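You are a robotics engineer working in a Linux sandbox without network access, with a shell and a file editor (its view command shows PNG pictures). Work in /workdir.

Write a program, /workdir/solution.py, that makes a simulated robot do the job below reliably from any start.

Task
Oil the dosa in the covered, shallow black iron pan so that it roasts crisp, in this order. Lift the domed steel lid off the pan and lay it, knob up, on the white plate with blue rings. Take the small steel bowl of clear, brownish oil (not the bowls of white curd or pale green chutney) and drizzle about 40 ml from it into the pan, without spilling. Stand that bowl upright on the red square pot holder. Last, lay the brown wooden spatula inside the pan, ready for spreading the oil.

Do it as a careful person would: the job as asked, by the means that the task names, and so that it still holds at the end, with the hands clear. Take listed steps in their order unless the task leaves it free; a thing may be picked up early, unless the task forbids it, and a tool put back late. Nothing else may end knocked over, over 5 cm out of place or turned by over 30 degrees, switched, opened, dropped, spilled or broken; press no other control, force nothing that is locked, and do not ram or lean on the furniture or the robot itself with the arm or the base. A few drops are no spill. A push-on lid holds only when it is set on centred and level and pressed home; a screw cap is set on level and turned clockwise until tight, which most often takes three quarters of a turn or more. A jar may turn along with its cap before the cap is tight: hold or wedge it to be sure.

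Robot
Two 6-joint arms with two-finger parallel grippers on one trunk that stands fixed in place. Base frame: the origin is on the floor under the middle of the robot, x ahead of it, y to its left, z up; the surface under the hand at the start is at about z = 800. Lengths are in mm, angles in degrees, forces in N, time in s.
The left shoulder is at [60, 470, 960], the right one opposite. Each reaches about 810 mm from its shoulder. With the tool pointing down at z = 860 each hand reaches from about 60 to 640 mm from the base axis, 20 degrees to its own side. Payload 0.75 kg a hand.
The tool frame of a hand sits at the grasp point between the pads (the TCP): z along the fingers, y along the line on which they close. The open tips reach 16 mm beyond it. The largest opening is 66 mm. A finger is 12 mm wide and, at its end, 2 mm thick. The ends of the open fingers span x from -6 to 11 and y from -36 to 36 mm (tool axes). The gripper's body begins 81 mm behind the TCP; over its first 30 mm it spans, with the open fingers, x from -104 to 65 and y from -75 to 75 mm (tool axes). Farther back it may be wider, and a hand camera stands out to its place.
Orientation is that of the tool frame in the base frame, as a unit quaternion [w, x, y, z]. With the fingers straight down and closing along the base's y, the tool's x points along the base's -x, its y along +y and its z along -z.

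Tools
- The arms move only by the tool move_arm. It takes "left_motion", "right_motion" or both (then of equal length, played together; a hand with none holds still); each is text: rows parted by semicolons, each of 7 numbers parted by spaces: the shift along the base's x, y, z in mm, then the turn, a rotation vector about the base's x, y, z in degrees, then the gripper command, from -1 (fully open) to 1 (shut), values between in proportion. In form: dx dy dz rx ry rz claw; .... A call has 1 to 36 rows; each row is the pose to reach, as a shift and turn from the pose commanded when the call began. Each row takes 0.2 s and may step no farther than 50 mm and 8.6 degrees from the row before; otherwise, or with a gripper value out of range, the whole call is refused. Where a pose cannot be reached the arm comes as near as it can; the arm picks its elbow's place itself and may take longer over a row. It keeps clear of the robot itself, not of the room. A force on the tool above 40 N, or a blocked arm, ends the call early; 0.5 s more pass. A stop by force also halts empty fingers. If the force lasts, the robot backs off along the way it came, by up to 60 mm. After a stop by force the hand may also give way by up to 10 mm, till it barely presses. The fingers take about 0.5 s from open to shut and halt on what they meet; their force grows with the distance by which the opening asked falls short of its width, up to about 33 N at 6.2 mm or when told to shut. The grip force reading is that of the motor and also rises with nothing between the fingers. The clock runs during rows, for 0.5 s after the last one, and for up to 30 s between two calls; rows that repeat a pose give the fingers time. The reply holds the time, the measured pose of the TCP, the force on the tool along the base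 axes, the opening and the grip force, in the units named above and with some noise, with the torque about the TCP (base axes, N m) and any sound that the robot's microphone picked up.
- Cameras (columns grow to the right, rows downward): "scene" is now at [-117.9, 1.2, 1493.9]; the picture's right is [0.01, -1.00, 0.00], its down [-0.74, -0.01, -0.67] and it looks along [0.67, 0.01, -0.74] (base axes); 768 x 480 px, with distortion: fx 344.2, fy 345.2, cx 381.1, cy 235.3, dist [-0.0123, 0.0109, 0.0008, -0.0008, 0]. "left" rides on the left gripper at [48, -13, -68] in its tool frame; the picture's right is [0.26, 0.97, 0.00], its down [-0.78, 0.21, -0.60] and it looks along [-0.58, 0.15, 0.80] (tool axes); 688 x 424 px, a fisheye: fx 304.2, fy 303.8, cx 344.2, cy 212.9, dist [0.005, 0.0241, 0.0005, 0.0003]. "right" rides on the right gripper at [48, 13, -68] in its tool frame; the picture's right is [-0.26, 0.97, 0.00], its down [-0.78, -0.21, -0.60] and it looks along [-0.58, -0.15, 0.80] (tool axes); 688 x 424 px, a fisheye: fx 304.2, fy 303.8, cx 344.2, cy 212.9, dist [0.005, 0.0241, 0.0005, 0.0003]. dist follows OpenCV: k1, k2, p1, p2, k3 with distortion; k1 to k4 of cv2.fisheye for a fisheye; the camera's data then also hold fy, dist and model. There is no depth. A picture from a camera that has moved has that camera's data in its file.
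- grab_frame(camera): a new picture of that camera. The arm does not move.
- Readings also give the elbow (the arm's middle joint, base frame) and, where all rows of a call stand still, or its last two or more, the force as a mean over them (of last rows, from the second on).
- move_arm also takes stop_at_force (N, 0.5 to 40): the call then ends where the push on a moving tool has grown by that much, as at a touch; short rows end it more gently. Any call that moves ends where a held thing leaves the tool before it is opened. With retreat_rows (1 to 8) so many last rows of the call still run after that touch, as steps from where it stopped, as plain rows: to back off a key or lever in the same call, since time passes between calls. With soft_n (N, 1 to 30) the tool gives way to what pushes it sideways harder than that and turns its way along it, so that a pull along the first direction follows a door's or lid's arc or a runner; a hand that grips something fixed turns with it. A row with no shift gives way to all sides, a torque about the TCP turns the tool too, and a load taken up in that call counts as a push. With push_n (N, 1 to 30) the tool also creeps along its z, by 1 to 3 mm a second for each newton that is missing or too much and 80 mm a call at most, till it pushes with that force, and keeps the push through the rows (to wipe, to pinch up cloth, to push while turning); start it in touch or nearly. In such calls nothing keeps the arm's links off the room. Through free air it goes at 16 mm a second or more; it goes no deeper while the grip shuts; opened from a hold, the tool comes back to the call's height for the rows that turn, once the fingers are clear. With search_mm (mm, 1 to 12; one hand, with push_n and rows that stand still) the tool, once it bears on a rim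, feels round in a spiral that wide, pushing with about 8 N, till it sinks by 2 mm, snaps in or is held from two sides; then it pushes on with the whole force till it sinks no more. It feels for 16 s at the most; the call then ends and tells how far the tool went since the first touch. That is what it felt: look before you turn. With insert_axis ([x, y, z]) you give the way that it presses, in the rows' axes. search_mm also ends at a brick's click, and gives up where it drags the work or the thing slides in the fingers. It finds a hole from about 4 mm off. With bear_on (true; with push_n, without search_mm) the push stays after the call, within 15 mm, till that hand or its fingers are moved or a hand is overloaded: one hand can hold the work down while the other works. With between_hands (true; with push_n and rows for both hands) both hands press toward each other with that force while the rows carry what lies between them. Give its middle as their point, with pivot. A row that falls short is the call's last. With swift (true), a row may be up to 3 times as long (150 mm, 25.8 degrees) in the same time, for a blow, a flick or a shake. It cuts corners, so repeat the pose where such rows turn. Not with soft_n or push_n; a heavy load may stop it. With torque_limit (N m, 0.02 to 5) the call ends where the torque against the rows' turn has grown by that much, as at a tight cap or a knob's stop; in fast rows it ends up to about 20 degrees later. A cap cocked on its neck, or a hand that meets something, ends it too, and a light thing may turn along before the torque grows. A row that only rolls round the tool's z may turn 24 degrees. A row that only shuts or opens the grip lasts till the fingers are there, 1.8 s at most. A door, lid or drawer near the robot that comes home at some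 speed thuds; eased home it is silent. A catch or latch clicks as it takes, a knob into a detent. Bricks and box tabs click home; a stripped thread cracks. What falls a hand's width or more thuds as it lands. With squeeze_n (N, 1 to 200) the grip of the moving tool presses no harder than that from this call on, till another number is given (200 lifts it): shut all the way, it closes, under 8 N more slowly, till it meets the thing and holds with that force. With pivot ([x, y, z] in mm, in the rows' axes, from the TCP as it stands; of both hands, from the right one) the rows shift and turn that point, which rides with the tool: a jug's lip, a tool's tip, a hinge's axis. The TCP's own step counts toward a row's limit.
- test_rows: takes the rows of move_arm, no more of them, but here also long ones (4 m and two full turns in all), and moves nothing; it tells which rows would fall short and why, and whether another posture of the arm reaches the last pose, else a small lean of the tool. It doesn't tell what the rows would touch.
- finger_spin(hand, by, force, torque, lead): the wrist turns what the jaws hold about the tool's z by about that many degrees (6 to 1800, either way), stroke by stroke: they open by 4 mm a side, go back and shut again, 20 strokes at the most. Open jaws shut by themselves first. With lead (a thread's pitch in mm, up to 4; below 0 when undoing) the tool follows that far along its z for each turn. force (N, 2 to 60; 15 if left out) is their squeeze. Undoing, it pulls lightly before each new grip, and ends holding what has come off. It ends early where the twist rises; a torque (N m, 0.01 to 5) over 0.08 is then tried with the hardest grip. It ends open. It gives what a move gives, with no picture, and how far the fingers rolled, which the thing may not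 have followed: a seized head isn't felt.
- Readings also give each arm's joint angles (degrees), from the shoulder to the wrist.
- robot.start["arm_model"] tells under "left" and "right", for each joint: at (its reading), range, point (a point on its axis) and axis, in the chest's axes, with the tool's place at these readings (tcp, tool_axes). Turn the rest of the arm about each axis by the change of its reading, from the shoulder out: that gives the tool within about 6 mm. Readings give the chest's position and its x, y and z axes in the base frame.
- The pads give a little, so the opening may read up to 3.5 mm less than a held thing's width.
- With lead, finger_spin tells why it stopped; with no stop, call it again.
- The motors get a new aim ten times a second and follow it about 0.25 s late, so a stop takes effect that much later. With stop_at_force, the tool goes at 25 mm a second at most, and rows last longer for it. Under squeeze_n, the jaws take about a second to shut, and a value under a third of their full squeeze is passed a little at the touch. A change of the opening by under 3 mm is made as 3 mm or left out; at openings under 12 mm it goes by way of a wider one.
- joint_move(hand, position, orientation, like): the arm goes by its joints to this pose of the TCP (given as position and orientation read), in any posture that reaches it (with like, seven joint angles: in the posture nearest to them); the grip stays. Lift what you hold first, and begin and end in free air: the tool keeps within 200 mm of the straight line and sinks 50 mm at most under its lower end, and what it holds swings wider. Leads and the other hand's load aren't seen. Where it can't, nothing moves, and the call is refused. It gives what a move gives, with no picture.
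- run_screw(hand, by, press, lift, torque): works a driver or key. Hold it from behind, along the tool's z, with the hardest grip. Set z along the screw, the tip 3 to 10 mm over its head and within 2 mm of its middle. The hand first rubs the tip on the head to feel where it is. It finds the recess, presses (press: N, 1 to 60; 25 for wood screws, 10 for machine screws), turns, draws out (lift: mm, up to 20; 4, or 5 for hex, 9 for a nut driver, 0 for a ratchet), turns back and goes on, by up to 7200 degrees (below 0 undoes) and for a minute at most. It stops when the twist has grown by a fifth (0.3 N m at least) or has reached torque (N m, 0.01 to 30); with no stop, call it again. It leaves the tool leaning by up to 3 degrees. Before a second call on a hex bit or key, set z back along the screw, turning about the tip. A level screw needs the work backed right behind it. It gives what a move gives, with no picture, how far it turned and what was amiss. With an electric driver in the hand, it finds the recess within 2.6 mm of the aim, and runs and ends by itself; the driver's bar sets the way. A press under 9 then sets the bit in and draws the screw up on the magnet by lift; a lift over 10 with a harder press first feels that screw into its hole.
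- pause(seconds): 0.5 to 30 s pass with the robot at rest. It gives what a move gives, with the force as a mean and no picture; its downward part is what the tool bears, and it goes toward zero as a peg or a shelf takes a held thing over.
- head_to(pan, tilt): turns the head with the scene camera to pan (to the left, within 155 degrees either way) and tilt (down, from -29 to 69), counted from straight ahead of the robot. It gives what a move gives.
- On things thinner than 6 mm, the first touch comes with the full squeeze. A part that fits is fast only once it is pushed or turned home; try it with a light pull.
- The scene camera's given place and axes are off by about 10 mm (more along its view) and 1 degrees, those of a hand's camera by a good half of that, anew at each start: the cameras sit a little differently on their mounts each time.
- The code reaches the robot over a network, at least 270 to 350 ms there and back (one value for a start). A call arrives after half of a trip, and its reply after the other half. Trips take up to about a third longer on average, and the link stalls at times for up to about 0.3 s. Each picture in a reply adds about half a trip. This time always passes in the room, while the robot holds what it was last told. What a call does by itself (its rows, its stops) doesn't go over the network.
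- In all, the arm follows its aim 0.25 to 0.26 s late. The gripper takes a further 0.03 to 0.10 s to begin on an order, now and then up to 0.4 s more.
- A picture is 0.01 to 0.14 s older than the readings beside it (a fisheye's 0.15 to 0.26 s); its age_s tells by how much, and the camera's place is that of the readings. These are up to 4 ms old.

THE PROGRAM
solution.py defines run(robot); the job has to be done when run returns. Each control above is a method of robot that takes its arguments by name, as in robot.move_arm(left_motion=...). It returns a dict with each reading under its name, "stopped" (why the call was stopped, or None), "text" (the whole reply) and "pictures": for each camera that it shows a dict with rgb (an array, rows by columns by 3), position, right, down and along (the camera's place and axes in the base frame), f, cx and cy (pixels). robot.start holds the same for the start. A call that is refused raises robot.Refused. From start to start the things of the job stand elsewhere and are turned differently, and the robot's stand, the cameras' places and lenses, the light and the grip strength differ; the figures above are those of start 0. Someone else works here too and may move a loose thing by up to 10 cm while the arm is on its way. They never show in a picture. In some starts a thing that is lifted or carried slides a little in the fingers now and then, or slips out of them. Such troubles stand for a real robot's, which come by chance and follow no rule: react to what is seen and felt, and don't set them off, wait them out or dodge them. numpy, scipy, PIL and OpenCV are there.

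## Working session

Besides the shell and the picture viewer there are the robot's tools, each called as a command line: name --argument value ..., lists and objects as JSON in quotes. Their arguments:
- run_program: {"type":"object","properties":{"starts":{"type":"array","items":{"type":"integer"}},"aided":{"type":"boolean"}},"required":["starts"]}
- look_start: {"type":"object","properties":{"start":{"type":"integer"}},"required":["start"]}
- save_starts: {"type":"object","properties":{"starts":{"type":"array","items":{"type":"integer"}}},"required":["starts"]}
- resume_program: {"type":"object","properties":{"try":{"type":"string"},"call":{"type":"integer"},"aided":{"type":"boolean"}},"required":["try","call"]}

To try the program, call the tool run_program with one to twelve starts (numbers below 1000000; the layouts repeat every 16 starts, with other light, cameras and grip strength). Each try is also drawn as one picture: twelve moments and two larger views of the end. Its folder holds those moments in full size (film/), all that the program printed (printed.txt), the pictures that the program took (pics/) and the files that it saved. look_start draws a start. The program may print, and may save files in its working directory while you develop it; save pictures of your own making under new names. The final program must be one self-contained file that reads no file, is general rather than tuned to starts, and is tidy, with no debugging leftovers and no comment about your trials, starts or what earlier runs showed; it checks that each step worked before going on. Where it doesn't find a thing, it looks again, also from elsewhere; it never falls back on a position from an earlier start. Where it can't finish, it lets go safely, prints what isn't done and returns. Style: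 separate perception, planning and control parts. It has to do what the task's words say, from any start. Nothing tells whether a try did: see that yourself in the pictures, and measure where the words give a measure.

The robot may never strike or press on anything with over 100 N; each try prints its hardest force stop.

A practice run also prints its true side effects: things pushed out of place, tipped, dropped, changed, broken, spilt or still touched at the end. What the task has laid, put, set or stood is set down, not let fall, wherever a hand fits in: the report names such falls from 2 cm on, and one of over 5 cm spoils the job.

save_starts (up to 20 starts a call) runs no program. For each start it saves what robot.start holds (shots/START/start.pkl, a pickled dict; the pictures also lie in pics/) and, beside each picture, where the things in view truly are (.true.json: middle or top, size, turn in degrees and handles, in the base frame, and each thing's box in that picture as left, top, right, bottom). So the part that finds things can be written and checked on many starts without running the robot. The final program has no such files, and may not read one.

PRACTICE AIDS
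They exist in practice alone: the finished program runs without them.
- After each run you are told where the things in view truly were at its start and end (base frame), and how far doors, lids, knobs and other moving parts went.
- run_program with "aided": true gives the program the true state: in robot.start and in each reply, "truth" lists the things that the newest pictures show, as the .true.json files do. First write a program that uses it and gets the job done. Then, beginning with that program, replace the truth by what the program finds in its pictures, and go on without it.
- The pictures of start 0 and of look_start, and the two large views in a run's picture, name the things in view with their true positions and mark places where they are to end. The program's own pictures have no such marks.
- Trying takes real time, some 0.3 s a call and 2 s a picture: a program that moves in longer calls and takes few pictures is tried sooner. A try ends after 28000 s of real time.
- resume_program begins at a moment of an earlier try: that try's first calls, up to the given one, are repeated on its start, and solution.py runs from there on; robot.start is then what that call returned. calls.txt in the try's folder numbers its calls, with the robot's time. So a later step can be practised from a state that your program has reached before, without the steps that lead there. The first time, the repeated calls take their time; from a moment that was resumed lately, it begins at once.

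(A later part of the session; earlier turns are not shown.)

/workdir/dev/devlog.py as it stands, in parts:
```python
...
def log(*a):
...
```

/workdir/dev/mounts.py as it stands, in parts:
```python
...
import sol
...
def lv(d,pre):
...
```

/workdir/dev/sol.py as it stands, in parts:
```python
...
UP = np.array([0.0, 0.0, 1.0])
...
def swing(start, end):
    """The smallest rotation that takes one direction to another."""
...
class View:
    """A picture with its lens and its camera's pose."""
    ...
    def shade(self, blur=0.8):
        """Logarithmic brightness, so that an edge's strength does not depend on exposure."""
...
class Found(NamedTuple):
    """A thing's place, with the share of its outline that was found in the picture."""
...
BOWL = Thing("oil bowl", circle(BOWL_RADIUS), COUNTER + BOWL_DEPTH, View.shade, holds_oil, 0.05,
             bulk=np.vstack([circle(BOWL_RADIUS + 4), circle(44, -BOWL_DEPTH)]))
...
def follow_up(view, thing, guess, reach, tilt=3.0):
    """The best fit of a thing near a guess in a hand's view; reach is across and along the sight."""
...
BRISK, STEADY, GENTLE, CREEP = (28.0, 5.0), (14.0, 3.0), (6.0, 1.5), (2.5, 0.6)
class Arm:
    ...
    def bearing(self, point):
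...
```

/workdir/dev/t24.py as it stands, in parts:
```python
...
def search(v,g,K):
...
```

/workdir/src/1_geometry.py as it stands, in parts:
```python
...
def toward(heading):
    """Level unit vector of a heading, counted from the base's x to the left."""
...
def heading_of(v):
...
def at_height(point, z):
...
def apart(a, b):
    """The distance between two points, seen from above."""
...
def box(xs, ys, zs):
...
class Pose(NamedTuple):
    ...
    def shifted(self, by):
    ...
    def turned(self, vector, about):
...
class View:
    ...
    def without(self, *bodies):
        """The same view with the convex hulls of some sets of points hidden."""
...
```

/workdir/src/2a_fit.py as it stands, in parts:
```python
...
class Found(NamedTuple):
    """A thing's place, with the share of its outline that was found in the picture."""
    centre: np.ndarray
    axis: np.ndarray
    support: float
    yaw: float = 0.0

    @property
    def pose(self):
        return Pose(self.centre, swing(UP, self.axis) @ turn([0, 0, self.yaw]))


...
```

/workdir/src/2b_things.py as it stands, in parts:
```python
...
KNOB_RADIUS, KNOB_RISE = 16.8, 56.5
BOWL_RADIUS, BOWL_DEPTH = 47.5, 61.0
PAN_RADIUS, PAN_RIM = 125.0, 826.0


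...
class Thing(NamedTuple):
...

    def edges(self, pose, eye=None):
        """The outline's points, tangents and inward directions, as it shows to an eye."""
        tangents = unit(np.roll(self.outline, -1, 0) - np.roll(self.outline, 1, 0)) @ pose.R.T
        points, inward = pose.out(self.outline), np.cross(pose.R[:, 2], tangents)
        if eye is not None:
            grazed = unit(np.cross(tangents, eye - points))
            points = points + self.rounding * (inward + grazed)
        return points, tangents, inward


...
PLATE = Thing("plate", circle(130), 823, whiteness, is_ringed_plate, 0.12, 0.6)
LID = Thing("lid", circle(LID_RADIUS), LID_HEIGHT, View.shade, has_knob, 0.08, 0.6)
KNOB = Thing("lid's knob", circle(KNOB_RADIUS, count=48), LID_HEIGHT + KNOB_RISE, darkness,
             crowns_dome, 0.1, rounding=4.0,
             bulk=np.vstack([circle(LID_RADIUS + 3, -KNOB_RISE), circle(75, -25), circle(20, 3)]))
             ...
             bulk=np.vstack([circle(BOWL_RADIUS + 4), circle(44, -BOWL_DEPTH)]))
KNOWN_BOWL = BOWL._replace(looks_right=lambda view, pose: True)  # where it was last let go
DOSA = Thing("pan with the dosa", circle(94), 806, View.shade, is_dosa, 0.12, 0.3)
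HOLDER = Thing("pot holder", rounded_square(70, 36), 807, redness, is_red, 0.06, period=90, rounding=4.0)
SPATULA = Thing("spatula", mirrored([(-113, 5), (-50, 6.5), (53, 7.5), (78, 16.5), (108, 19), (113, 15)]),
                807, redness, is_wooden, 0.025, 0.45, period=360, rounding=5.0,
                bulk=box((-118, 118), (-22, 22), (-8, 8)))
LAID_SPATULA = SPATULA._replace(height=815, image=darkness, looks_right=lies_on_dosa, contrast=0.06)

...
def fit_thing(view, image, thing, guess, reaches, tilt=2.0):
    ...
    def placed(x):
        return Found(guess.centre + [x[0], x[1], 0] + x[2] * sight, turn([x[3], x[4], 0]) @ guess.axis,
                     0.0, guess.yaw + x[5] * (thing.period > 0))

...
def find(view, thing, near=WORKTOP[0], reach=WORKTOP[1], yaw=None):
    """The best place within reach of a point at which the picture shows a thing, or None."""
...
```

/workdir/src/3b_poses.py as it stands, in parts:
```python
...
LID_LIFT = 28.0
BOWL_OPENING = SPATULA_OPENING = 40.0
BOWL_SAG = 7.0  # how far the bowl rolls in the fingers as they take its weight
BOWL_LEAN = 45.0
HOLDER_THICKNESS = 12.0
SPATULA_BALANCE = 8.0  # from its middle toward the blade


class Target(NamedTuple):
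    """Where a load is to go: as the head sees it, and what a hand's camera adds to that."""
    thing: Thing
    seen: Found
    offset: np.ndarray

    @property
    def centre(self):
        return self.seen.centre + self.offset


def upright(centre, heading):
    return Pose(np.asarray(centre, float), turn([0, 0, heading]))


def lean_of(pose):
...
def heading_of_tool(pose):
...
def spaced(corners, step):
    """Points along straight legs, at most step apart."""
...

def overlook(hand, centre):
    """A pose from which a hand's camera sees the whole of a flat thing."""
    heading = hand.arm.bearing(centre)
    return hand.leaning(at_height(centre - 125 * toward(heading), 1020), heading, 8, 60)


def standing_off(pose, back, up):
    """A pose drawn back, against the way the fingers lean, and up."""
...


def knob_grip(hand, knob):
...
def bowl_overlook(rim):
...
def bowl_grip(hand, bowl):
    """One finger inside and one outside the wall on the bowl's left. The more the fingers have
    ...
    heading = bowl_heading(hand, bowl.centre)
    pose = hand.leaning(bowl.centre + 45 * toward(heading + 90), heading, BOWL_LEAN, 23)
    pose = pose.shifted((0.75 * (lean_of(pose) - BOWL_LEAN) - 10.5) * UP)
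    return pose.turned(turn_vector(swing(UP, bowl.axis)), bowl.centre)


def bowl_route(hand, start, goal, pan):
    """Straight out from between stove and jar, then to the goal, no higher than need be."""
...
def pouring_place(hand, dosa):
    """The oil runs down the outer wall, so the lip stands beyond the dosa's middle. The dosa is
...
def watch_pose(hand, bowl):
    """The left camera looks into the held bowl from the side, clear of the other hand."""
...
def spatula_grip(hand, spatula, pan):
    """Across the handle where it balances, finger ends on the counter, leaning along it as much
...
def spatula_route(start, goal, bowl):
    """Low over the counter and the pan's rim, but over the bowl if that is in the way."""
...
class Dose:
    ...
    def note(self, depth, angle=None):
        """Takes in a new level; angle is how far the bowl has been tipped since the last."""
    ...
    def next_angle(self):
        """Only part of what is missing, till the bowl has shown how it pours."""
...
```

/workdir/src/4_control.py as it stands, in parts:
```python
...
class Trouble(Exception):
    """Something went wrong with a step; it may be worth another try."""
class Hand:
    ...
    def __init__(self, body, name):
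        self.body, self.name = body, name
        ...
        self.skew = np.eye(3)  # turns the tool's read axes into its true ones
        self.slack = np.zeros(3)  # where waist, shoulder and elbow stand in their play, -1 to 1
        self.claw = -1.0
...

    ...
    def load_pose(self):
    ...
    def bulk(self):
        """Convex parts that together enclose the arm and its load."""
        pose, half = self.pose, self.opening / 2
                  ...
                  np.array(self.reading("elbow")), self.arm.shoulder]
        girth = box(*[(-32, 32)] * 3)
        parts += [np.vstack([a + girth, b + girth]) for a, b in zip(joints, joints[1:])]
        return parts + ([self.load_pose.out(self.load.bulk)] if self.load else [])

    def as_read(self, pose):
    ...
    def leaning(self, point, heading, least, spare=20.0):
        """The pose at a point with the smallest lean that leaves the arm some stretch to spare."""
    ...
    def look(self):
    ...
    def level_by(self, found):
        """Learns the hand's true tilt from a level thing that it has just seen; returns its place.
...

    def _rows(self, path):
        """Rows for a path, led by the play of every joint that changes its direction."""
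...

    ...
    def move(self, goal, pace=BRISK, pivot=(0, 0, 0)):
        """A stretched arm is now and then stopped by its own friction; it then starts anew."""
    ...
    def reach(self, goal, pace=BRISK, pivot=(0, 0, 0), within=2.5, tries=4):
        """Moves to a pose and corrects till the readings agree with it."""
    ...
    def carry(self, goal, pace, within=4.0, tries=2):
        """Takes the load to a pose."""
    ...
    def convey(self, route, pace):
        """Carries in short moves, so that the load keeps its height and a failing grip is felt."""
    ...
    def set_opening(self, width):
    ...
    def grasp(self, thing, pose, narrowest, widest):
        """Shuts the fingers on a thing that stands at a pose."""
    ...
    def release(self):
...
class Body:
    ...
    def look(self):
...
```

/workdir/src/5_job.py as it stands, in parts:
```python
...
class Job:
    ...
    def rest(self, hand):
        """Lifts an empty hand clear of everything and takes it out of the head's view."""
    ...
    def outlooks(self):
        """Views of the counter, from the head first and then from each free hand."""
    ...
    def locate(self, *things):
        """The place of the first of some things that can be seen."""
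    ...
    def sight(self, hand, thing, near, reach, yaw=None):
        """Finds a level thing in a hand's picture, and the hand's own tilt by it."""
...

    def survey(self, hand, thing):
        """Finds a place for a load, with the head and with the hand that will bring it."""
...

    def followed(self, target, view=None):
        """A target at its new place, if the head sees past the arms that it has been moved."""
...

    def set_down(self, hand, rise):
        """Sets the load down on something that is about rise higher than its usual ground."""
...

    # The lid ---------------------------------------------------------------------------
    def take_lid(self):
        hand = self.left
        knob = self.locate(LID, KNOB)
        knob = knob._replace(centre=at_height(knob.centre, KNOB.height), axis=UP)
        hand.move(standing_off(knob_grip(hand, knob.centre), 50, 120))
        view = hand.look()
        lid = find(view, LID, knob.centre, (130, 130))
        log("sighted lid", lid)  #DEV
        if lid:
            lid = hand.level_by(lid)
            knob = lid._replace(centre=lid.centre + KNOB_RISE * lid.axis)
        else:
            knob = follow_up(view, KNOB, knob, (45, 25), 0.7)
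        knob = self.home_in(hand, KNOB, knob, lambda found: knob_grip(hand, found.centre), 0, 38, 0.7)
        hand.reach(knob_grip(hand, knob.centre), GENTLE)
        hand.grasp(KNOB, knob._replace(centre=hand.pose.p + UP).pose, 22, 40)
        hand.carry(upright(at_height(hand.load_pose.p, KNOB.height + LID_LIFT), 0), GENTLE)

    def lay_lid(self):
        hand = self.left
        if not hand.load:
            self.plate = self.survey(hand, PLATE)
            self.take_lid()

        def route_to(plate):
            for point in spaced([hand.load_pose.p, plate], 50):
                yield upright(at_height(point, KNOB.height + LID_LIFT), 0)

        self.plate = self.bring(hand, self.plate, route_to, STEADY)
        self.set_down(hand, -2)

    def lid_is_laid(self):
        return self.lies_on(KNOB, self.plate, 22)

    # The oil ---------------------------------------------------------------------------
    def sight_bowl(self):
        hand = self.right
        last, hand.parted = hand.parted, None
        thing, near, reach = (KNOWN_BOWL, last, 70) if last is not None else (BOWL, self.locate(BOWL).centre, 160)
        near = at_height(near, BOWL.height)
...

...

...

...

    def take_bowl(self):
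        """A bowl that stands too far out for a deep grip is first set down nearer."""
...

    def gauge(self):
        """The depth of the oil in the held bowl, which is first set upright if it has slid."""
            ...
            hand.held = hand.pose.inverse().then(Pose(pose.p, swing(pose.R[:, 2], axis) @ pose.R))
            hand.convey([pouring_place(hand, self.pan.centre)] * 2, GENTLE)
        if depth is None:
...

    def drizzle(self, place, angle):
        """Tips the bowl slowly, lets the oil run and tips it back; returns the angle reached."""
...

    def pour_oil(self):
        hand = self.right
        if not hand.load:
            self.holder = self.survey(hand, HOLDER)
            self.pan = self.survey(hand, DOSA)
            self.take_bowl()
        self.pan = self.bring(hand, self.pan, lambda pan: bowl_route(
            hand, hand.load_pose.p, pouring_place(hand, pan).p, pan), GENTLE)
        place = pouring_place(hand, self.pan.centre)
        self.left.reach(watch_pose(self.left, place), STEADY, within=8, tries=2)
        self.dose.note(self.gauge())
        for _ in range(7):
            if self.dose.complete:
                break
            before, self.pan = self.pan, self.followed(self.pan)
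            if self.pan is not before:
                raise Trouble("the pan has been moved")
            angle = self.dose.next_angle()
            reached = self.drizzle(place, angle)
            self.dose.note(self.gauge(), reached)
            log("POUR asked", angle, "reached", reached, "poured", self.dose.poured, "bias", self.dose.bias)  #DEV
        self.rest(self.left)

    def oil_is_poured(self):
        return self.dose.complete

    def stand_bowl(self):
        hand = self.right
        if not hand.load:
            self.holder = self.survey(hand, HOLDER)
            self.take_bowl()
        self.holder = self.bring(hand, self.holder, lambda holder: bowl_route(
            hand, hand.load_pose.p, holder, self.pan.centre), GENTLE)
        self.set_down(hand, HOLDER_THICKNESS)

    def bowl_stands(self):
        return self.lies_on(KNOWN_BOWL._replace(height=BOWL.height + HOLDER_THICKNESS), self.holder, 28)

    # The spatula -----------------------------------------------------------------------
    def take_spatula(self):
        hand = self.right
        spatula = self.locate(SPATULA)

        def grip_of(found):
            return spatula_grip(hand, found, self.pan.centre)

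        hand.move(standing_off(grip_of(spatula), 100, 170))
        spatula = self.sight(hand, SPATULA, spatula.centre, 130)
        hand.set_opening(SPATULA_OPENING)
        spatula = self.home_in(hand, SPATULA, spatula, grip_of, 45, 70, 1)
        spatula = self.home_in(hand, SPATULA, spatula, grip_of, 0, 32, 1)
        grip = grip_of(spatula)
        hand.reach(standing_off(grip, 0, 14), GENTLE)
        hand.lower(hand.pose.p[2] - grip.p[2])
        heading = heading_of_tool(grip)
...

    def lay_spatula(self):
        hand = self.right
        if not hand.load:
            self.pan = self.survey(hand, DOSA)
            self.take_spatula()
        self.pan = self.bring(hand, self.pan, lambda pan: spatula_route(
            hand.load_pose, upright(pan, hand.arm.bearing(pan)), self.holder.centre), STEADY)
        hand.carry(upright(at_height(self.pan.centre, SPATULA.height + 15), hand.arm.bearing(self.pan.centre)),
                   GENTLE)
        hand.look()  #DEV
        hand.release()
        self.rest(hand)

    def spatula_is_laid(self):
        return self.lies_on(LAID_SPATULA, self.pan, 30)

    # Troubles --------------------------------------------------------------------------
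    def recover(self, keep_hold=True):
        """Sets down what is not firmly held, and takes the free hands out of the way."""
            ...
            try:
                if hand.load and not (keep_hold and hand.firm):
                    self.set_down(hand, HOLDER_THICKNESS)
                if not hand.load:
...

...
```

View /tmp/m.png

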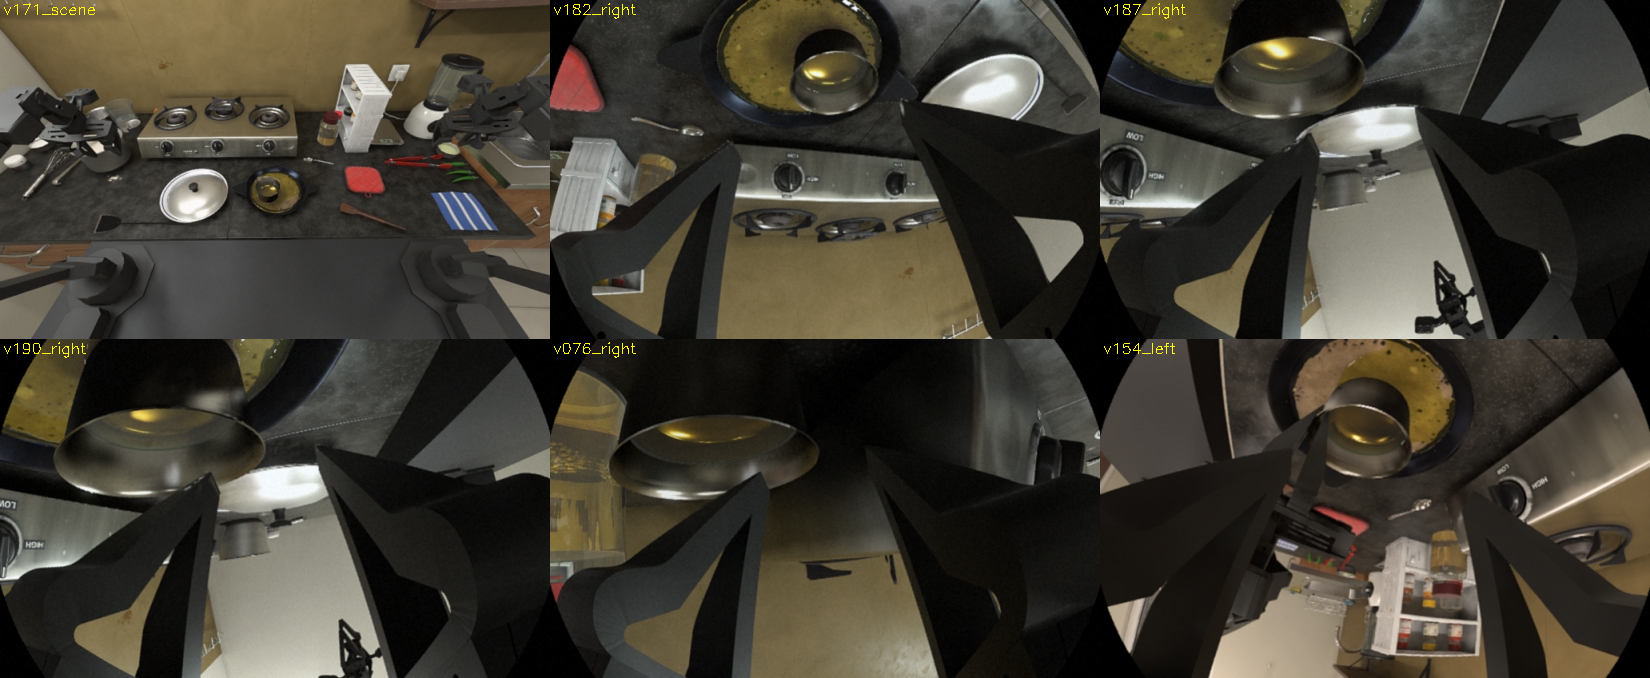

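```bash
cd /workdir; cat > dev/t33.py <<'E'
from mounts import *
from sol import *
import re
def top(view,k=9): return cv2.morphologyEx(view.shade(), cv2.MORPH_TOPHAT, cv2.getStructuringElement(cv2.MORPH_ELLIPSE,(k,k)))
ims={'shade':View.shade,'top':top,'mix':lambda v:top(v)+0.5*v.shade(),'mix.2':lambda v:top(v)+0.2*v.shade()}
for d in ['runs/011_start16','runs/011_start18','runs/011_start19','runs/014_start24']:
    L=open(d+'/log.txt').read().split('\n')
    for i,l in enumerate(L):
        if l.startswith(('homing oil','sighted oil bowl <')):
            n=int(re.search(r'#(\d+)',L[i-1]).group(1))
            v=lv(d,f'v{n:03d}')
            c=np.array(v.truth['steel oil bowl']['centre'])+[0,0,30]
            out=[]
            for k,im in ims.items():
                f=follow_up(v,BOWL._replace(image=im),Found(c,UP,0),(30,16),3); tcp=v.tool.p
                out.append(f'{np.round(tcp+swing(f.axis,UP)@(f.centre-tcp)-c).astype(int)} {f.axis[0]*57.3:.1f},{f.axis[1]*57.3:.1f} {f.support:.2f} |')
            print(d[-2:],n,int(v.tool.p[2]),*out)
E
time python3 dev/t33.py
```

```text
16 40 1022 [-6 -7 -1] -1.6,2.2 1.00 | [-3 -4  2] -0.7,3.4 0.95 | [-4 -5  1] -1.0,2.8 1.00 | [-3 -4  2] -0.8,3.3 1.00 |
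16 43 929 [-9 12 -5] 0.2,1.0 0.94 | [-8 12 -4] 1.2,1.8 0.79 | [-9 12 -5] 0.3,1.0 0.93 | [-8 12 -4] 0.8,1.5 0.79 |
16 45 927 [-10  12  -5] 0.2,0.8 1.00 | [-9 13 -4] 0.7,1.4 0.83 | [-9 13 -5] 0.3,0.9 0.95 | [-9 13 -4] 0.6,1.3 0.86 |
16 47 892 [-9 13 -5] 0.4,0.8 0.88 | [  1  21 -10] -0.0,-0.7 0.48 | [-14   7  -2] 1.1,-0.3 0.66 | [-17   8  -4] -0.8,-0.7 0.57 |
18 39 1020 [-8  0  0] 0.0,-1.0 0.94 | [-5  5  3] 0.7,0.6 0.94 | [-6  2  2] 0.5,-0.2 0.95 | [-6  4  2] 0.6,0.4 0.95 |
18 42 928 [ 2 -5  2] -0.4,-0.8 0.98 | [ 3 -5  2] 0.3,-0.2 0.80 | [ 3 -5  2] -0.2,-0.7 0.88 | [ 3 -5  2] 0.3,-0.3 0.87 |
18 44 934 [ 2 -6  2] -0.6,-0.8 1.00 | [ 3 -5  2] 0.0,-0.1 0.87 | [ 3 -6  2] -0.5,-0.7 0.94 | [ 3 -5  2] -0.1,-0.3 0.85 |
18 46 892 [ 4 -6  2] -0.3,-0.7 0.84 | [ 4 -6  1] 0.2,-0.3 0.60 | [ 4 -6  1] -0.3,-0.8 0.84 | [ 4 -6  1] -0.2,-0.5 0.82 |
19 39 1020 [-12   5  -1] -4.3,3.5 0.98 | [-9  9 -1] -3.8,4.8 0.93 | [-9  8 -1] -3.8,4.5 0.98 | [-9  9 -1] -3.8,4.8 0.97 |
19 42 927 [-8 11 -3] -3.2,3.7 0.97 | [-7 12 -2] -2.0,4.6 0.86 | [-7 11 -3] -2.7,3.6 0.89 | [-7 12 -2] -2.2,4.5 0.89 |
19 44 883 [  8  20 -12] -4.5,0.9 0.59 | [-5 11 -2] -2.2,4.1 0.69 | [  7  20 -11] -4.3,0.8 0.54 | [-7 10 -1] -2.0,3.7 0.61 |
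24 71 1013 [-12   4   2] -2.8,1.0 0.94 | [-9  8  5] -2.1,2.4 0.94 | [-10   7   4] -2.3,2.0 0.96 | [-10   7   5] -2.1,2.3 0.94 |
24 74 925 [-4  3  1] -2.9,1.8 0.98 | [-3  4  1] -1.9,2.6 0.82 | [-4  3  1] -2.5,2.1 0.84 | [-3  3  1] -2.1,2.4 0.84 |
24 76 886 [ 5  7 -4] -3.0,-0.7 0.62 | [ 12  14 -10] -4.9,1.2 0.50 | [ 5  7 -4] -3.3,-0.4 0.68 | [-2  2  1] -2.2,2.1 0.82 |
24 101 1015 [-11   5   0] -3.0,0.6 0.94 | [-9  9  2] -2.6,2.1 0.92 | [-10   8   2] -2.6,1.8 0.96 | [-9  8  2] -2.6,2.1 0.95 |
24 104 926 [-4  3  0] -2.9,1.7 0.99 | [-3  4  1] -2.2,2.4 0.80 | [-3  4  0] -2.6,2.0 0.89 | [-3  4  1] -2.3,2.3 0.86 |
24 107 886 [-2  3  1] -2.8,1.8 0.83 | [-5  3  4] -1.6,0.9 0.49 | [-6 -1  2] -3.0,0.2 0.60 | [-2  3  1] -2.1,2.1 0.79 |
24 182 1016 [-13   6   3] -2.5,0.4 0.81 | [-10   9   4] -1.7,1.7 0.77 | [-11   7   5] -1.8,1.1 0.82 | [-10   8   5] -1.5,1.4 0.81 |
24 185 931 [-5  0 -1] -3.0,0.5 0.79 | [-5  1 -1] -3.0,0.6 0.61 | [-5  1 -1] -3.0,0.7 0.77 | [-4 -3 -1] -2.3,-0.5 0.58 |
24 187 931 [-5  0 -1] -3.1,0.4 0.79 | [-5  0 -1] -2.8,0.7 0.58 | [-5  1 -1] -3.2,0.8 0.82 | [-5  1 -1] -3.2,1.0 0.77 |
24 190 892 [-3  1 -1] -2.7,-0.3 0.63 | [-4  1 -2] -3.0,0.6 0.55 | [-3  1 -1] -2.5,-0.6 0.65 | [-2  1 -2] -2.5,-0.7 0.61 |
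real	1m4.191s
user	0m59.815s
sys	0m1.436s
```

```bash
cd /workdir; python3 - <<'E'
def sub(p,old,new):
    s=open(p).read(); assert s.count(old)==1,(p,old); open(p,'w').write(s.replace(old,new))
def between(p,a,b,new):
    s=open(p).read(); i=s.index(a); j=s.index(b,i); open(p,'w').write(s[:i]+new+s[j:])
p='src/2a_fit.py'
sub(p,'''    yaw: float = 0.0

''','''    yaw: float = 0.0
    thing: "Thing" = None

''')
p='src/2b_things.py'
sub(p,'''    def edges(self, pose, eye=None):''','''    def known(self):
        """The thing close to where it is known to be: its outline then is enough."""
        return self._replace(looks_right=lambda view, pose: True, least_support=0.6)

    def edges(self, pose, eye=None):''')
sub(p,'''KNOWN_BOWL = BOWL._replace(looks_right=lambda view, pose: True)  # where it was last let go
''','')
sub(p,'''0.0, guess.yaw + x[5] * (thing.period > 0))''','''0.0, guess.yaw + x[5] * (thing.period > 0), thing)''')
sub(p,'''LAID_SPATULA =''','''STANDING_BOWL = BOWL.known()._replace(height=BOWL.height + HOLDER_THICKNESS, least_support=0.5)
LAID_SPATULA =''')
sub(p,'''PAN_RADIUS, PAN_RIM = 125.0, 826.0
''','''HOLDER_THICKNESS = 12.0
''')
p='src/3b_poses.py'
sub(p,'''HOLDER_THICKNESS = 12.0
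''','')
between(p,'class Target','def upright','')
between(p,'def overlook','def standing_off','')
sub(p,'''    pose = hand.leaning(bowl.centre + 45 * toward(heading + 90), heading, BOWL_LEAN, 23)
    pose = pose.shifted((0.75 * (lean_of(pose) - BOWL_LEAN) - 10.5) * UP)
''','''    wall = bowl.centre + 45 * toward(heading + 90) - 3 * toward(heading)
    pose = hand.leaning(wall, heading, BOWL_LEAN, 23)
    pose = pose.shifted((0.6 * (lean_of(pose) - BOWL_LEAN) - 8.5) * UP)
''')
p='src/4_control.py'
sub(p,'''        self.slack = np.zeros(3)  #''','''        self.offset = np.zeros(3)  # from where the head sees a place to where this arm reads it
        self.slack = np.zeros(3)  #''')
sub(p,'''        return parts + ([self.load_pose.out(self.load.bulk)] if self.load else [])
''','''        parts += [self.load_pose.out(self.load.bulk)] if self.load else []
        return [part - self.offset for part in parts]
''')
sub(p,'''        """Convex parts that together enclose the arm and its load."""''','''        """Convex parts that together enclose the arm and its load, where the head sees them."""''')
sub(p,'''        girth = box(*[(-32, 32)] * 3)''','''        girth = box(*[(-26, 26)] * 3)''')
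sub(p,'''    def _rows(self, path):''','''    def match(self, seen, read):
        """Learns the offset from one place as the head sees it and as this arm reads it."""
        if apart(seen, read) > 60:
            raise Trouble("something has been moved")
        self.offset = (read - seen) * [1, 1, 0]

    def _rows(self, path):''')
p='src/5_job.py'
between(p,'    def survey(self','    def set_down(','''    def followed(self, found, view=None):
        """A thing at its new place, if the head sees past the arms that it has been moved."""
        view = (view or self.body.look()).without(*self.left.bulk(), *self.right.bulk())
        seen = find(view, found.thing.known(), found.centre, (125, 125))
        log("followed", found.thing.name, seen)  #DEV
        return seen if seen and apart(seen.centre, found.centre) > 10 else found

    def bring(self, hand, target, route_to, pace):
        """Carries a load over a target, and after it if that is moved meanwhile."""
        for _ in range(4):
            route = list(route_to(target.centre + hand.offset))
            hand.convey(route + route[-1:], pace)
            before, target = target, self.followed(target)
            if target is before:
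                return target
        raise Trouble(f"the {target.thing.name} does not stay in its place")

    def home_in(self, hand, found, grip_of, back, up, tilt, reach=(24, 16)):
        """Hovers off a thing till the hand's camera finds it where it was expected."""
        for _ in range(4):
            hand.reach(standing_off(grip_of(found), back, up), STEADY, within=4, tries=2)
            seen = follow_up(hand.look(), found.thing, found, reach, tilt)
            log("homing", found.thing.name, seen)  #DEV
            settled = np.linalg.norm(seen.centre - found.centre) < 10
            if settled and seen.support > 0.55:
                return seen if seen.support > 0.7 else found
            if seen.support < 0.65:
                break
            found = seen._replace(axis=found.axis)
        raise Trouble(f"the {found.thing.name} is not where it was seen")

    def lies_on(self, hand, thing, target, within):
        """Whether the head sees a thing on the middle of a target. If it is off, the hand that
        laid it there learns by how much."""
        view = next(self.outlooks())
        found = find(view, thing, target.centre, (125, 125))
        if not found:
            return False
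        target = self.followed(target, view.without(found.pose.out(thing.bulk)))
        log("lies", thing.name, found, apart(found.centre, target.centre))  #DEV
        if apart(found.centre, target.centre) > within and hand.parted is not None:
            hand.match(found.centre, hand.parted)
        return apart(found.centre, target.centre) <= within

''')
between(p,'    # The lid ---','    def take_bowl','''    # The lid ---------------------------------------------------------------------------
    def take_lid(self):
        hand = self.left
        seen = self.locate(LID, KNOB)
        knob = Found(at_height(seen.centre, KNOB.height), UP, 0.0, thing=KNOB)
        hand.move(standing_off(knob_grip(hand, knob.centre), 50, 120))
        view = hand.look()
        lid = find(view, LID, knob.centre, (130, 130)) if seen.thing is LID else None
        log("sighted lid", lid)  #DEV
        if lid:
            lid = hand.level_by(lid)
            knob = lid._replace(centre=lid.centre + KNOB_RISE * lid.axis, thing=KNOB)
        else:
            knob = follow_up(view, KNOB, knob, (45, 25), 0.7)
        knob = self.home_in(hand, knob, lambda found: knob_grip(hand, found.centre), 0, 38, 0.7)
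        hand.match((self.followed(seen) if seen.thing is LID else seen).centre, knob.centre)
        hand.reach(knob_grip(hand, knob.centre), GENTLE)
        hand.grasp(KNOB, knob._replace(centre=hand.pose.p + UP).pose, 22, 40)
        hand.carry(upright(at_height(hand.load_pose.p, KNOB.height + LID_LIFT), 0), GENTLE)

    def lay_lid(self):
        hand = self.left
        if not hand.load:
            self.plate = self.followed(self.plate) if self.plate else self.locate(PLATE)
            self.take_lid()

        def route_to(plate):
            for point in spaced([hand.load_pose.p, plate], 50):
                yield upright(at_height(point, KNOB.height + LID_LIFT), 0)

        self.plate = self.bring(hand, self.plate, route_to, STEADY)
        self.set_down(hand, -2)

    def lid_is_laid(self):
        return self.lies_on(self.left, KNOB, self.plate, 22)

    # The oil ---------------------------------------------------------------------------
    def grasp_bowl(self):
        """Looks for the bowl where it left the fingers, if it has, or else all over the counter."""
        hand = self.right
        seen = self.locate(BOWL) if hand.parted is None else None
        near, hand.parted = at_height(seen.centre if seen else hand.parted, BOWL.height), None
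        hand.move(bowl_overlook(near))
        bowl = self.sight(hand, BOWL, near, 160) if seen else self.sight(hand, BOWL.known(), near, 70)
        hand.set_opening(BOWL_OPENING)

        def grip_of(found):
            return bowl_grip(hand, found)

        bowl = hand.level_by(self.home_in(hand, bowl, grip_of, 45, 75, 2))
        if seen:
            hand.match(seen.centre, bowl.centre)
        bowl = self.home_in(hand, bowl, grip_of, 10, 36, 1, (6, 6))
        grip = grip_of(bowl)
        hand.reach(standing_off(grip, 0, 22), GENTLE, within=3)
        hand.reach(grip, GENTLE, within=3, tries=3)
        hand.grasp(BOWL, bowl._replace(yaw=heading_of_tool(grip)).pose, 3.3, 12)
        hand.held = hand.held.turned(BOWL_SAG * hand.held.R[:, 0], np.zeros(3))
        return bowl.centre

''')
sub(p,'''    def gauge(self):''','''    def gauge(self, place):''')
sub(p,'''            hand.convey([pouring_place(hand, self.pan.centre)] * 2, GENTLE)''','''            hand.convey([place] * 2, GENTLE)''')
between(p,'    def pour_oil','    def take_spatula','''    def pour_oil(self):
        hand = self.right
        if not hand.load:
            self.holder = self.holder or self.locate(HOLDER)
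            self.pan = self.followed(self.pan) if self.pan else self.locate(DOSA)
            self.take_bowl()
        self.pan = self.bring(hand, self.pan, lambda pan: bowl_route(
            hand, hand.load_pose.p, pouring_place(hand, pan).p, pan), GENTLE)
        place = pouring_place(hand, self.pan.centre + hand.offset)
        self.left.reach(watch_pose(self.left, place), STEADY, within=8, tries=2)
        self.dose.note(self.gauge(place))
        for _ in range(7):
            if self.dose.complete:
                break
            before, self.pan = self.pan, self.followed(self.pan)
            if self.pan is not before:
                raise Trouble("the pan has been moved")
            angle = self.dose.next_angle()
            reached = self.drizzle(place, angle)
            self.dose.note(self.gauge(place), reached)
            log("POUR asked", angle, "reached", reached, "poured", self.dose.poured, "bias", self.dose.bias)  #DEV
        self.rest(self.left)

    def oil_is_poured(self):
        return self.dose.complete

    def stand_bowl(self):
        hand = self.right
        self.holder = self.followed(self.holder)
        if not hand.load:
            self.take_bowl()
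        self.holder = self.bring(hand, self.holder, lambda holder: bowl_route(
            hand, hand.load_pose.p, holder, self.pan.centre + hand.offset), GENTLE)
        self.set_down(hand, HOLDER_THICKNESS)

    def bowl_stands(self):
        return self.lies_on(self.right, STANDING_BOWL, self.holder, 28)

    # The spatula -----------------------------------------------------------------------
''')
between(p,'    def take_spatula','        grip = grip_of(spatula)','''    def take_spatula(self):
        hand = self.right
        seen = self.locate(SPATULA)

        def grip_of(found):
            return spatula_grip(hand, found, self.pan.centre)

        hand.move(standing_off(grip_of(seen), 100, 170))
        spatula = self.sight(hand, SPATULA, seen.centre, 130)
        self.body.look()  #DEV
        hand.set_opening(SPATULA_OPENING)
        spatula = self.home_in(hand, spatula, grip_of, 45, 70, 1)
        spatula = self.home_in(hand, spatula, grip_of, 0, 32, 1, (12, 8))
        hand.match(seen.centre, spatula.centre)
''')
between(p,'    def lay_spatula','    # Troubles','''    def lay_spatula(self):
        hand = self.right
        if not hand.load:
            self.pan = self.followed(self.pan)
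            self.take_spatula()
        self.pan = self.bring(hand, self.pan, lambda pan: spatula_route(
            hand.load_pose, upright(pan, hand.arm.bearing(pan)), self.holder.centre + hand.offset), STEADY)
        hand.look()  #DEV
        pan = self.pan.centre + hand.offset
        hand.carry(upright(at_height(pan, SPATULA.height + 15), hand.arm.bearing(pan)), GENTLE)
        hand.look()  #DEV
        hand.release()
        self.rest(hand)

    def spatula_is_laid(self):
        return self.lies_on(self.right, LAID_SPATULA, self.pan, 40)

''')
sub(p,'''                if hand.load and not (keep_hold and hand.firm):
''','''                if hand.load:
                    hand.carry(upright(hand.load_pose.p, heading_of(hand.load_pose.R[:, 0])), (8, 3))
                if hand.load and not (keep_hold and hand.firm):
''')
E
dev/build.sh dev && echo ok
```

```text
ok
```

run_program --starts '[24,18]' --aided true

```text
start 24: the program ran to its end; ended at 476 s after 236 calls; force stops 5, the hardest at 58 N; side effects: none; picture: runs/015_start24/film.png
truly, at the start (base frame, mm): steel pan lid middle [400.0, 0.0, 852.0], turned -90.0 degrees; dinner plate middle [380.0, 320.0, 812.0], turned -90.0 degrees; steel oil bowl middle [688.0, -166.0, 831.0], turned -90.0 degrees; iron dosa pan middle [400.0, 0.0, 813.0], turned -90.0 degrees; pot holder middle [444.0, -374.0, 806.0], turned 85.0 degrees; wooden spatula middle [272.0, -348.0, 807.0], turned 64.0 degrees; right burner knob middle [588.0, 25.0, 881.0], turned to 0.0 degrees (shut 0.0, open 170.0); middle burner knob middle [588.0, 257.0, 881.0], turned to 0.0 degrees (shut 0.0, open 170.0); oil spoon middle [565.0, -200.0, 807.0], turned 82.0 degrees; low pan support middle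 [778.0, 26.0, 925.0], turned -45.0 degrees; burner head middle [778.0, 26.0, 913.0], turned -90.0 degrees; drip tray middle [778.0, 26.0, 905.0], turned -70.0 degrees
truly, at the end (base frame, mm): steel pan lid middle [374.0, 306.0, 851.0], turned -92.0 degrees; dinner plate middle [380.0, 320.0, 812.0], turned -90.0 degrees; steel oil bowl middle [466.0, -370.0, 841.0], turned -91.0 degrees; iron dosa pan middle [400.0, 0.0, 813.0], turned -90.0 degrees; pot holder middle [446.0, -373.0, 806.0], turned 85.0 degrees; wooden spatula middle [272.0, -348.0, 807.0], turned 64.0 degrees; iron turner middle [260.0, 491.0, 804.0], turned -90.0 degrees; left burner knob middle [588.0, 483.0, 881.0], turned to 0.0 degrees (shut 0.0, open 170.0); lid middle [690.0, -395.0, 1079.0], turned 180.0 degrees; paprika jar middle [690.0, -395.0, 1045.0], turned 180.0 degrees; dish cloth middle [303.0, -703.0, 801.0], its own corners [[224.0, -618.0, 801.0], [219.0, -777.0, 801.0], [378.0, -785.0, 801.0], [383.0, -625.0, 801.0]], 100% lying open; lid middle [685.0, -395.0, 957.0], turned 180.0 degrees; middle burner knob middle [588.0, 257.0, 881.0], turned to 0.0 degrees (shut 0.0, open 170.0); cinnamon jar middle [685.0, -395.0, 923.0], turned 180.0 degrees; tongs middle [564.0, -645.0, 815.0], turned -90.0 degrees
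truly, parts that move: right burner knob turns from 0 (shut) to 170 (open) degrees: 0 at the start, 0 to 0 on the way, 0 at the end; middle burner knob turns from 0 (shut) to 170 (open) degrees: 0 at the start, 0 to 0 on the way, 0 at the end; left burner knob turns from 0 (shut) to 170 (open) degrees: 0 at the start, 0 to 0 on the way, 0 at the end; top right drawers drawer slides from 0 (shut) to 475 (open) mm: 0 at the start, 0 to 0 on the way, 0 at the end; right pot cupboard door turns from 0 (shut) to 108 (open) degrees: 0 at the start, 0 to 0 on the way, 0 at the end; second right drawers drawer slides from 0 (shut) to 475 (open) mm: 0 at the start, 0 to 0 on the way, 0 at the end
Trouble: the right arm was stopped: stopped in row 2 (right hand): the force on the tool passed its limit at 58 N (the readings are from after the stop); the commanded pose is now the measured one.
Trouble: the right arm was stopped: stopped in row 2 (right hand): the force on the tool passed its limit at 58 N (the readings are from after the stop); the commanded pose is now the measured one.
Trouble: the right arm was stopped: stopped in row 3 (right hand): the force on the tool passed its limit at 42 N (the readings are from after the stop); the commanded pose is now the measured one.
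Trouble: the right arm was stopped: stopped in row 3 (right hand): the force on the tool passed its limit at 46 N (the readings are from after the stop); the commanded pose is now the measured one.
Trouble: the right arm was stopped: stopped in row 3 (right hand): the force on the tool passed its limit at 44 N (the readings are from after the stop); the commanded pose is now the measured one.
Not done: lay the spatula in the pan

start 18: the program ran to its end; ended at 524 s after 267 calls; force stops 1, the hardest at 40 N; side effects: none; picture: runs/015_start18/film.png
truly, at the start (base frame, mm): steel pan lid middle [450.0, 0.0, 852.0], turned -90.0 degrees; dinner plate middle [495.0, 400.0, 812.0], turned -93.0 degrees; steel oil bowl middle [738.0, -166.0, 831.0], turned -90.0 degrees; iron dosa pan middle [450.0, 0.0, 813.0], turned -90.0 degrees; pot holder middle [471.0, -303.0, 806.0], turned 54.0 degrees; wooden spatula middle [298.0, -419.0, 807.0], turned -72.0 degrees; right burner knob middle [638.0, 26.0, 881.0], turned to 0.0 degrees (shut 0.0, open 170.0); middle burner knob middle [638.0, 257.0, 881.0], turned to 0.0 degrees (shut 0.0, open 170.0)
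truly, at the end (base frame, mm): steel pan lid middle [497.0, 407.0, 851.0], turned -91.0 degrees; dinner plate middle [495.0, 400.0, 812.0], turned -92.0 degrees; steel oil bowl middle [477.0, -307.0, 841.0], turned -100.0 degrees; iron dosa pan middle [450.0, 0.0, 813.0], turned -90.0 degrees; pot holder middle [462.0, -286.0, 806.0], turned 49.0 degrees; wooden spatula middle [298.0, -419.0, 807.0], turned -72.0 degrees; iron turner middle [310.0, 491.0, 804.0], turned -90.0 degrees; dish cloth middle [353.0, -703.0, 801.0], its own corners [[274.0, -618.0, 801.0], [269.0, -777.0, 801.0], [428.0, -784.0, 801.0], [433.0, -625.0, 801.0]], 100% lying open; left burner knob middle [638.0, 483.0, 881.0], turned to 0.0 degrees (shut 0.0, open 170.0); lid middle [740.0, -395.0, 1079.0], turned 180.0 degrees; paprika jar middle [740.0, -395.0, 1045.0], turned 180.0 degrees
truly, parts that move: right burner knob turns from 0 (shut) to 170 (open) degrees: 0 at the start, 0 to 0 on the way, 0 at the end; middle burner knob turns from 0 (shut) to 170 (open) degrees: 0 at the start, 0 to 0 on the way, 0 at the end; left burner knob turns from 0 (shut) to 170 (open) degrees: 0 at the start, 0 to 0 on the way, 0 at the end; left pot cupboard door turns from 0 (shut) to 108 (open) degrees: 0 at the start, 0 to 0 on the way, 0 at the end
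The step did not hold; doing it again.
The step did not hold; doing it again.
Trouble: something has been moved.
Trouble: something has been moved.
The step did not hold; doing it again.
Not done: stand the bowl on the pot holder; lay the spatula in the pan
```

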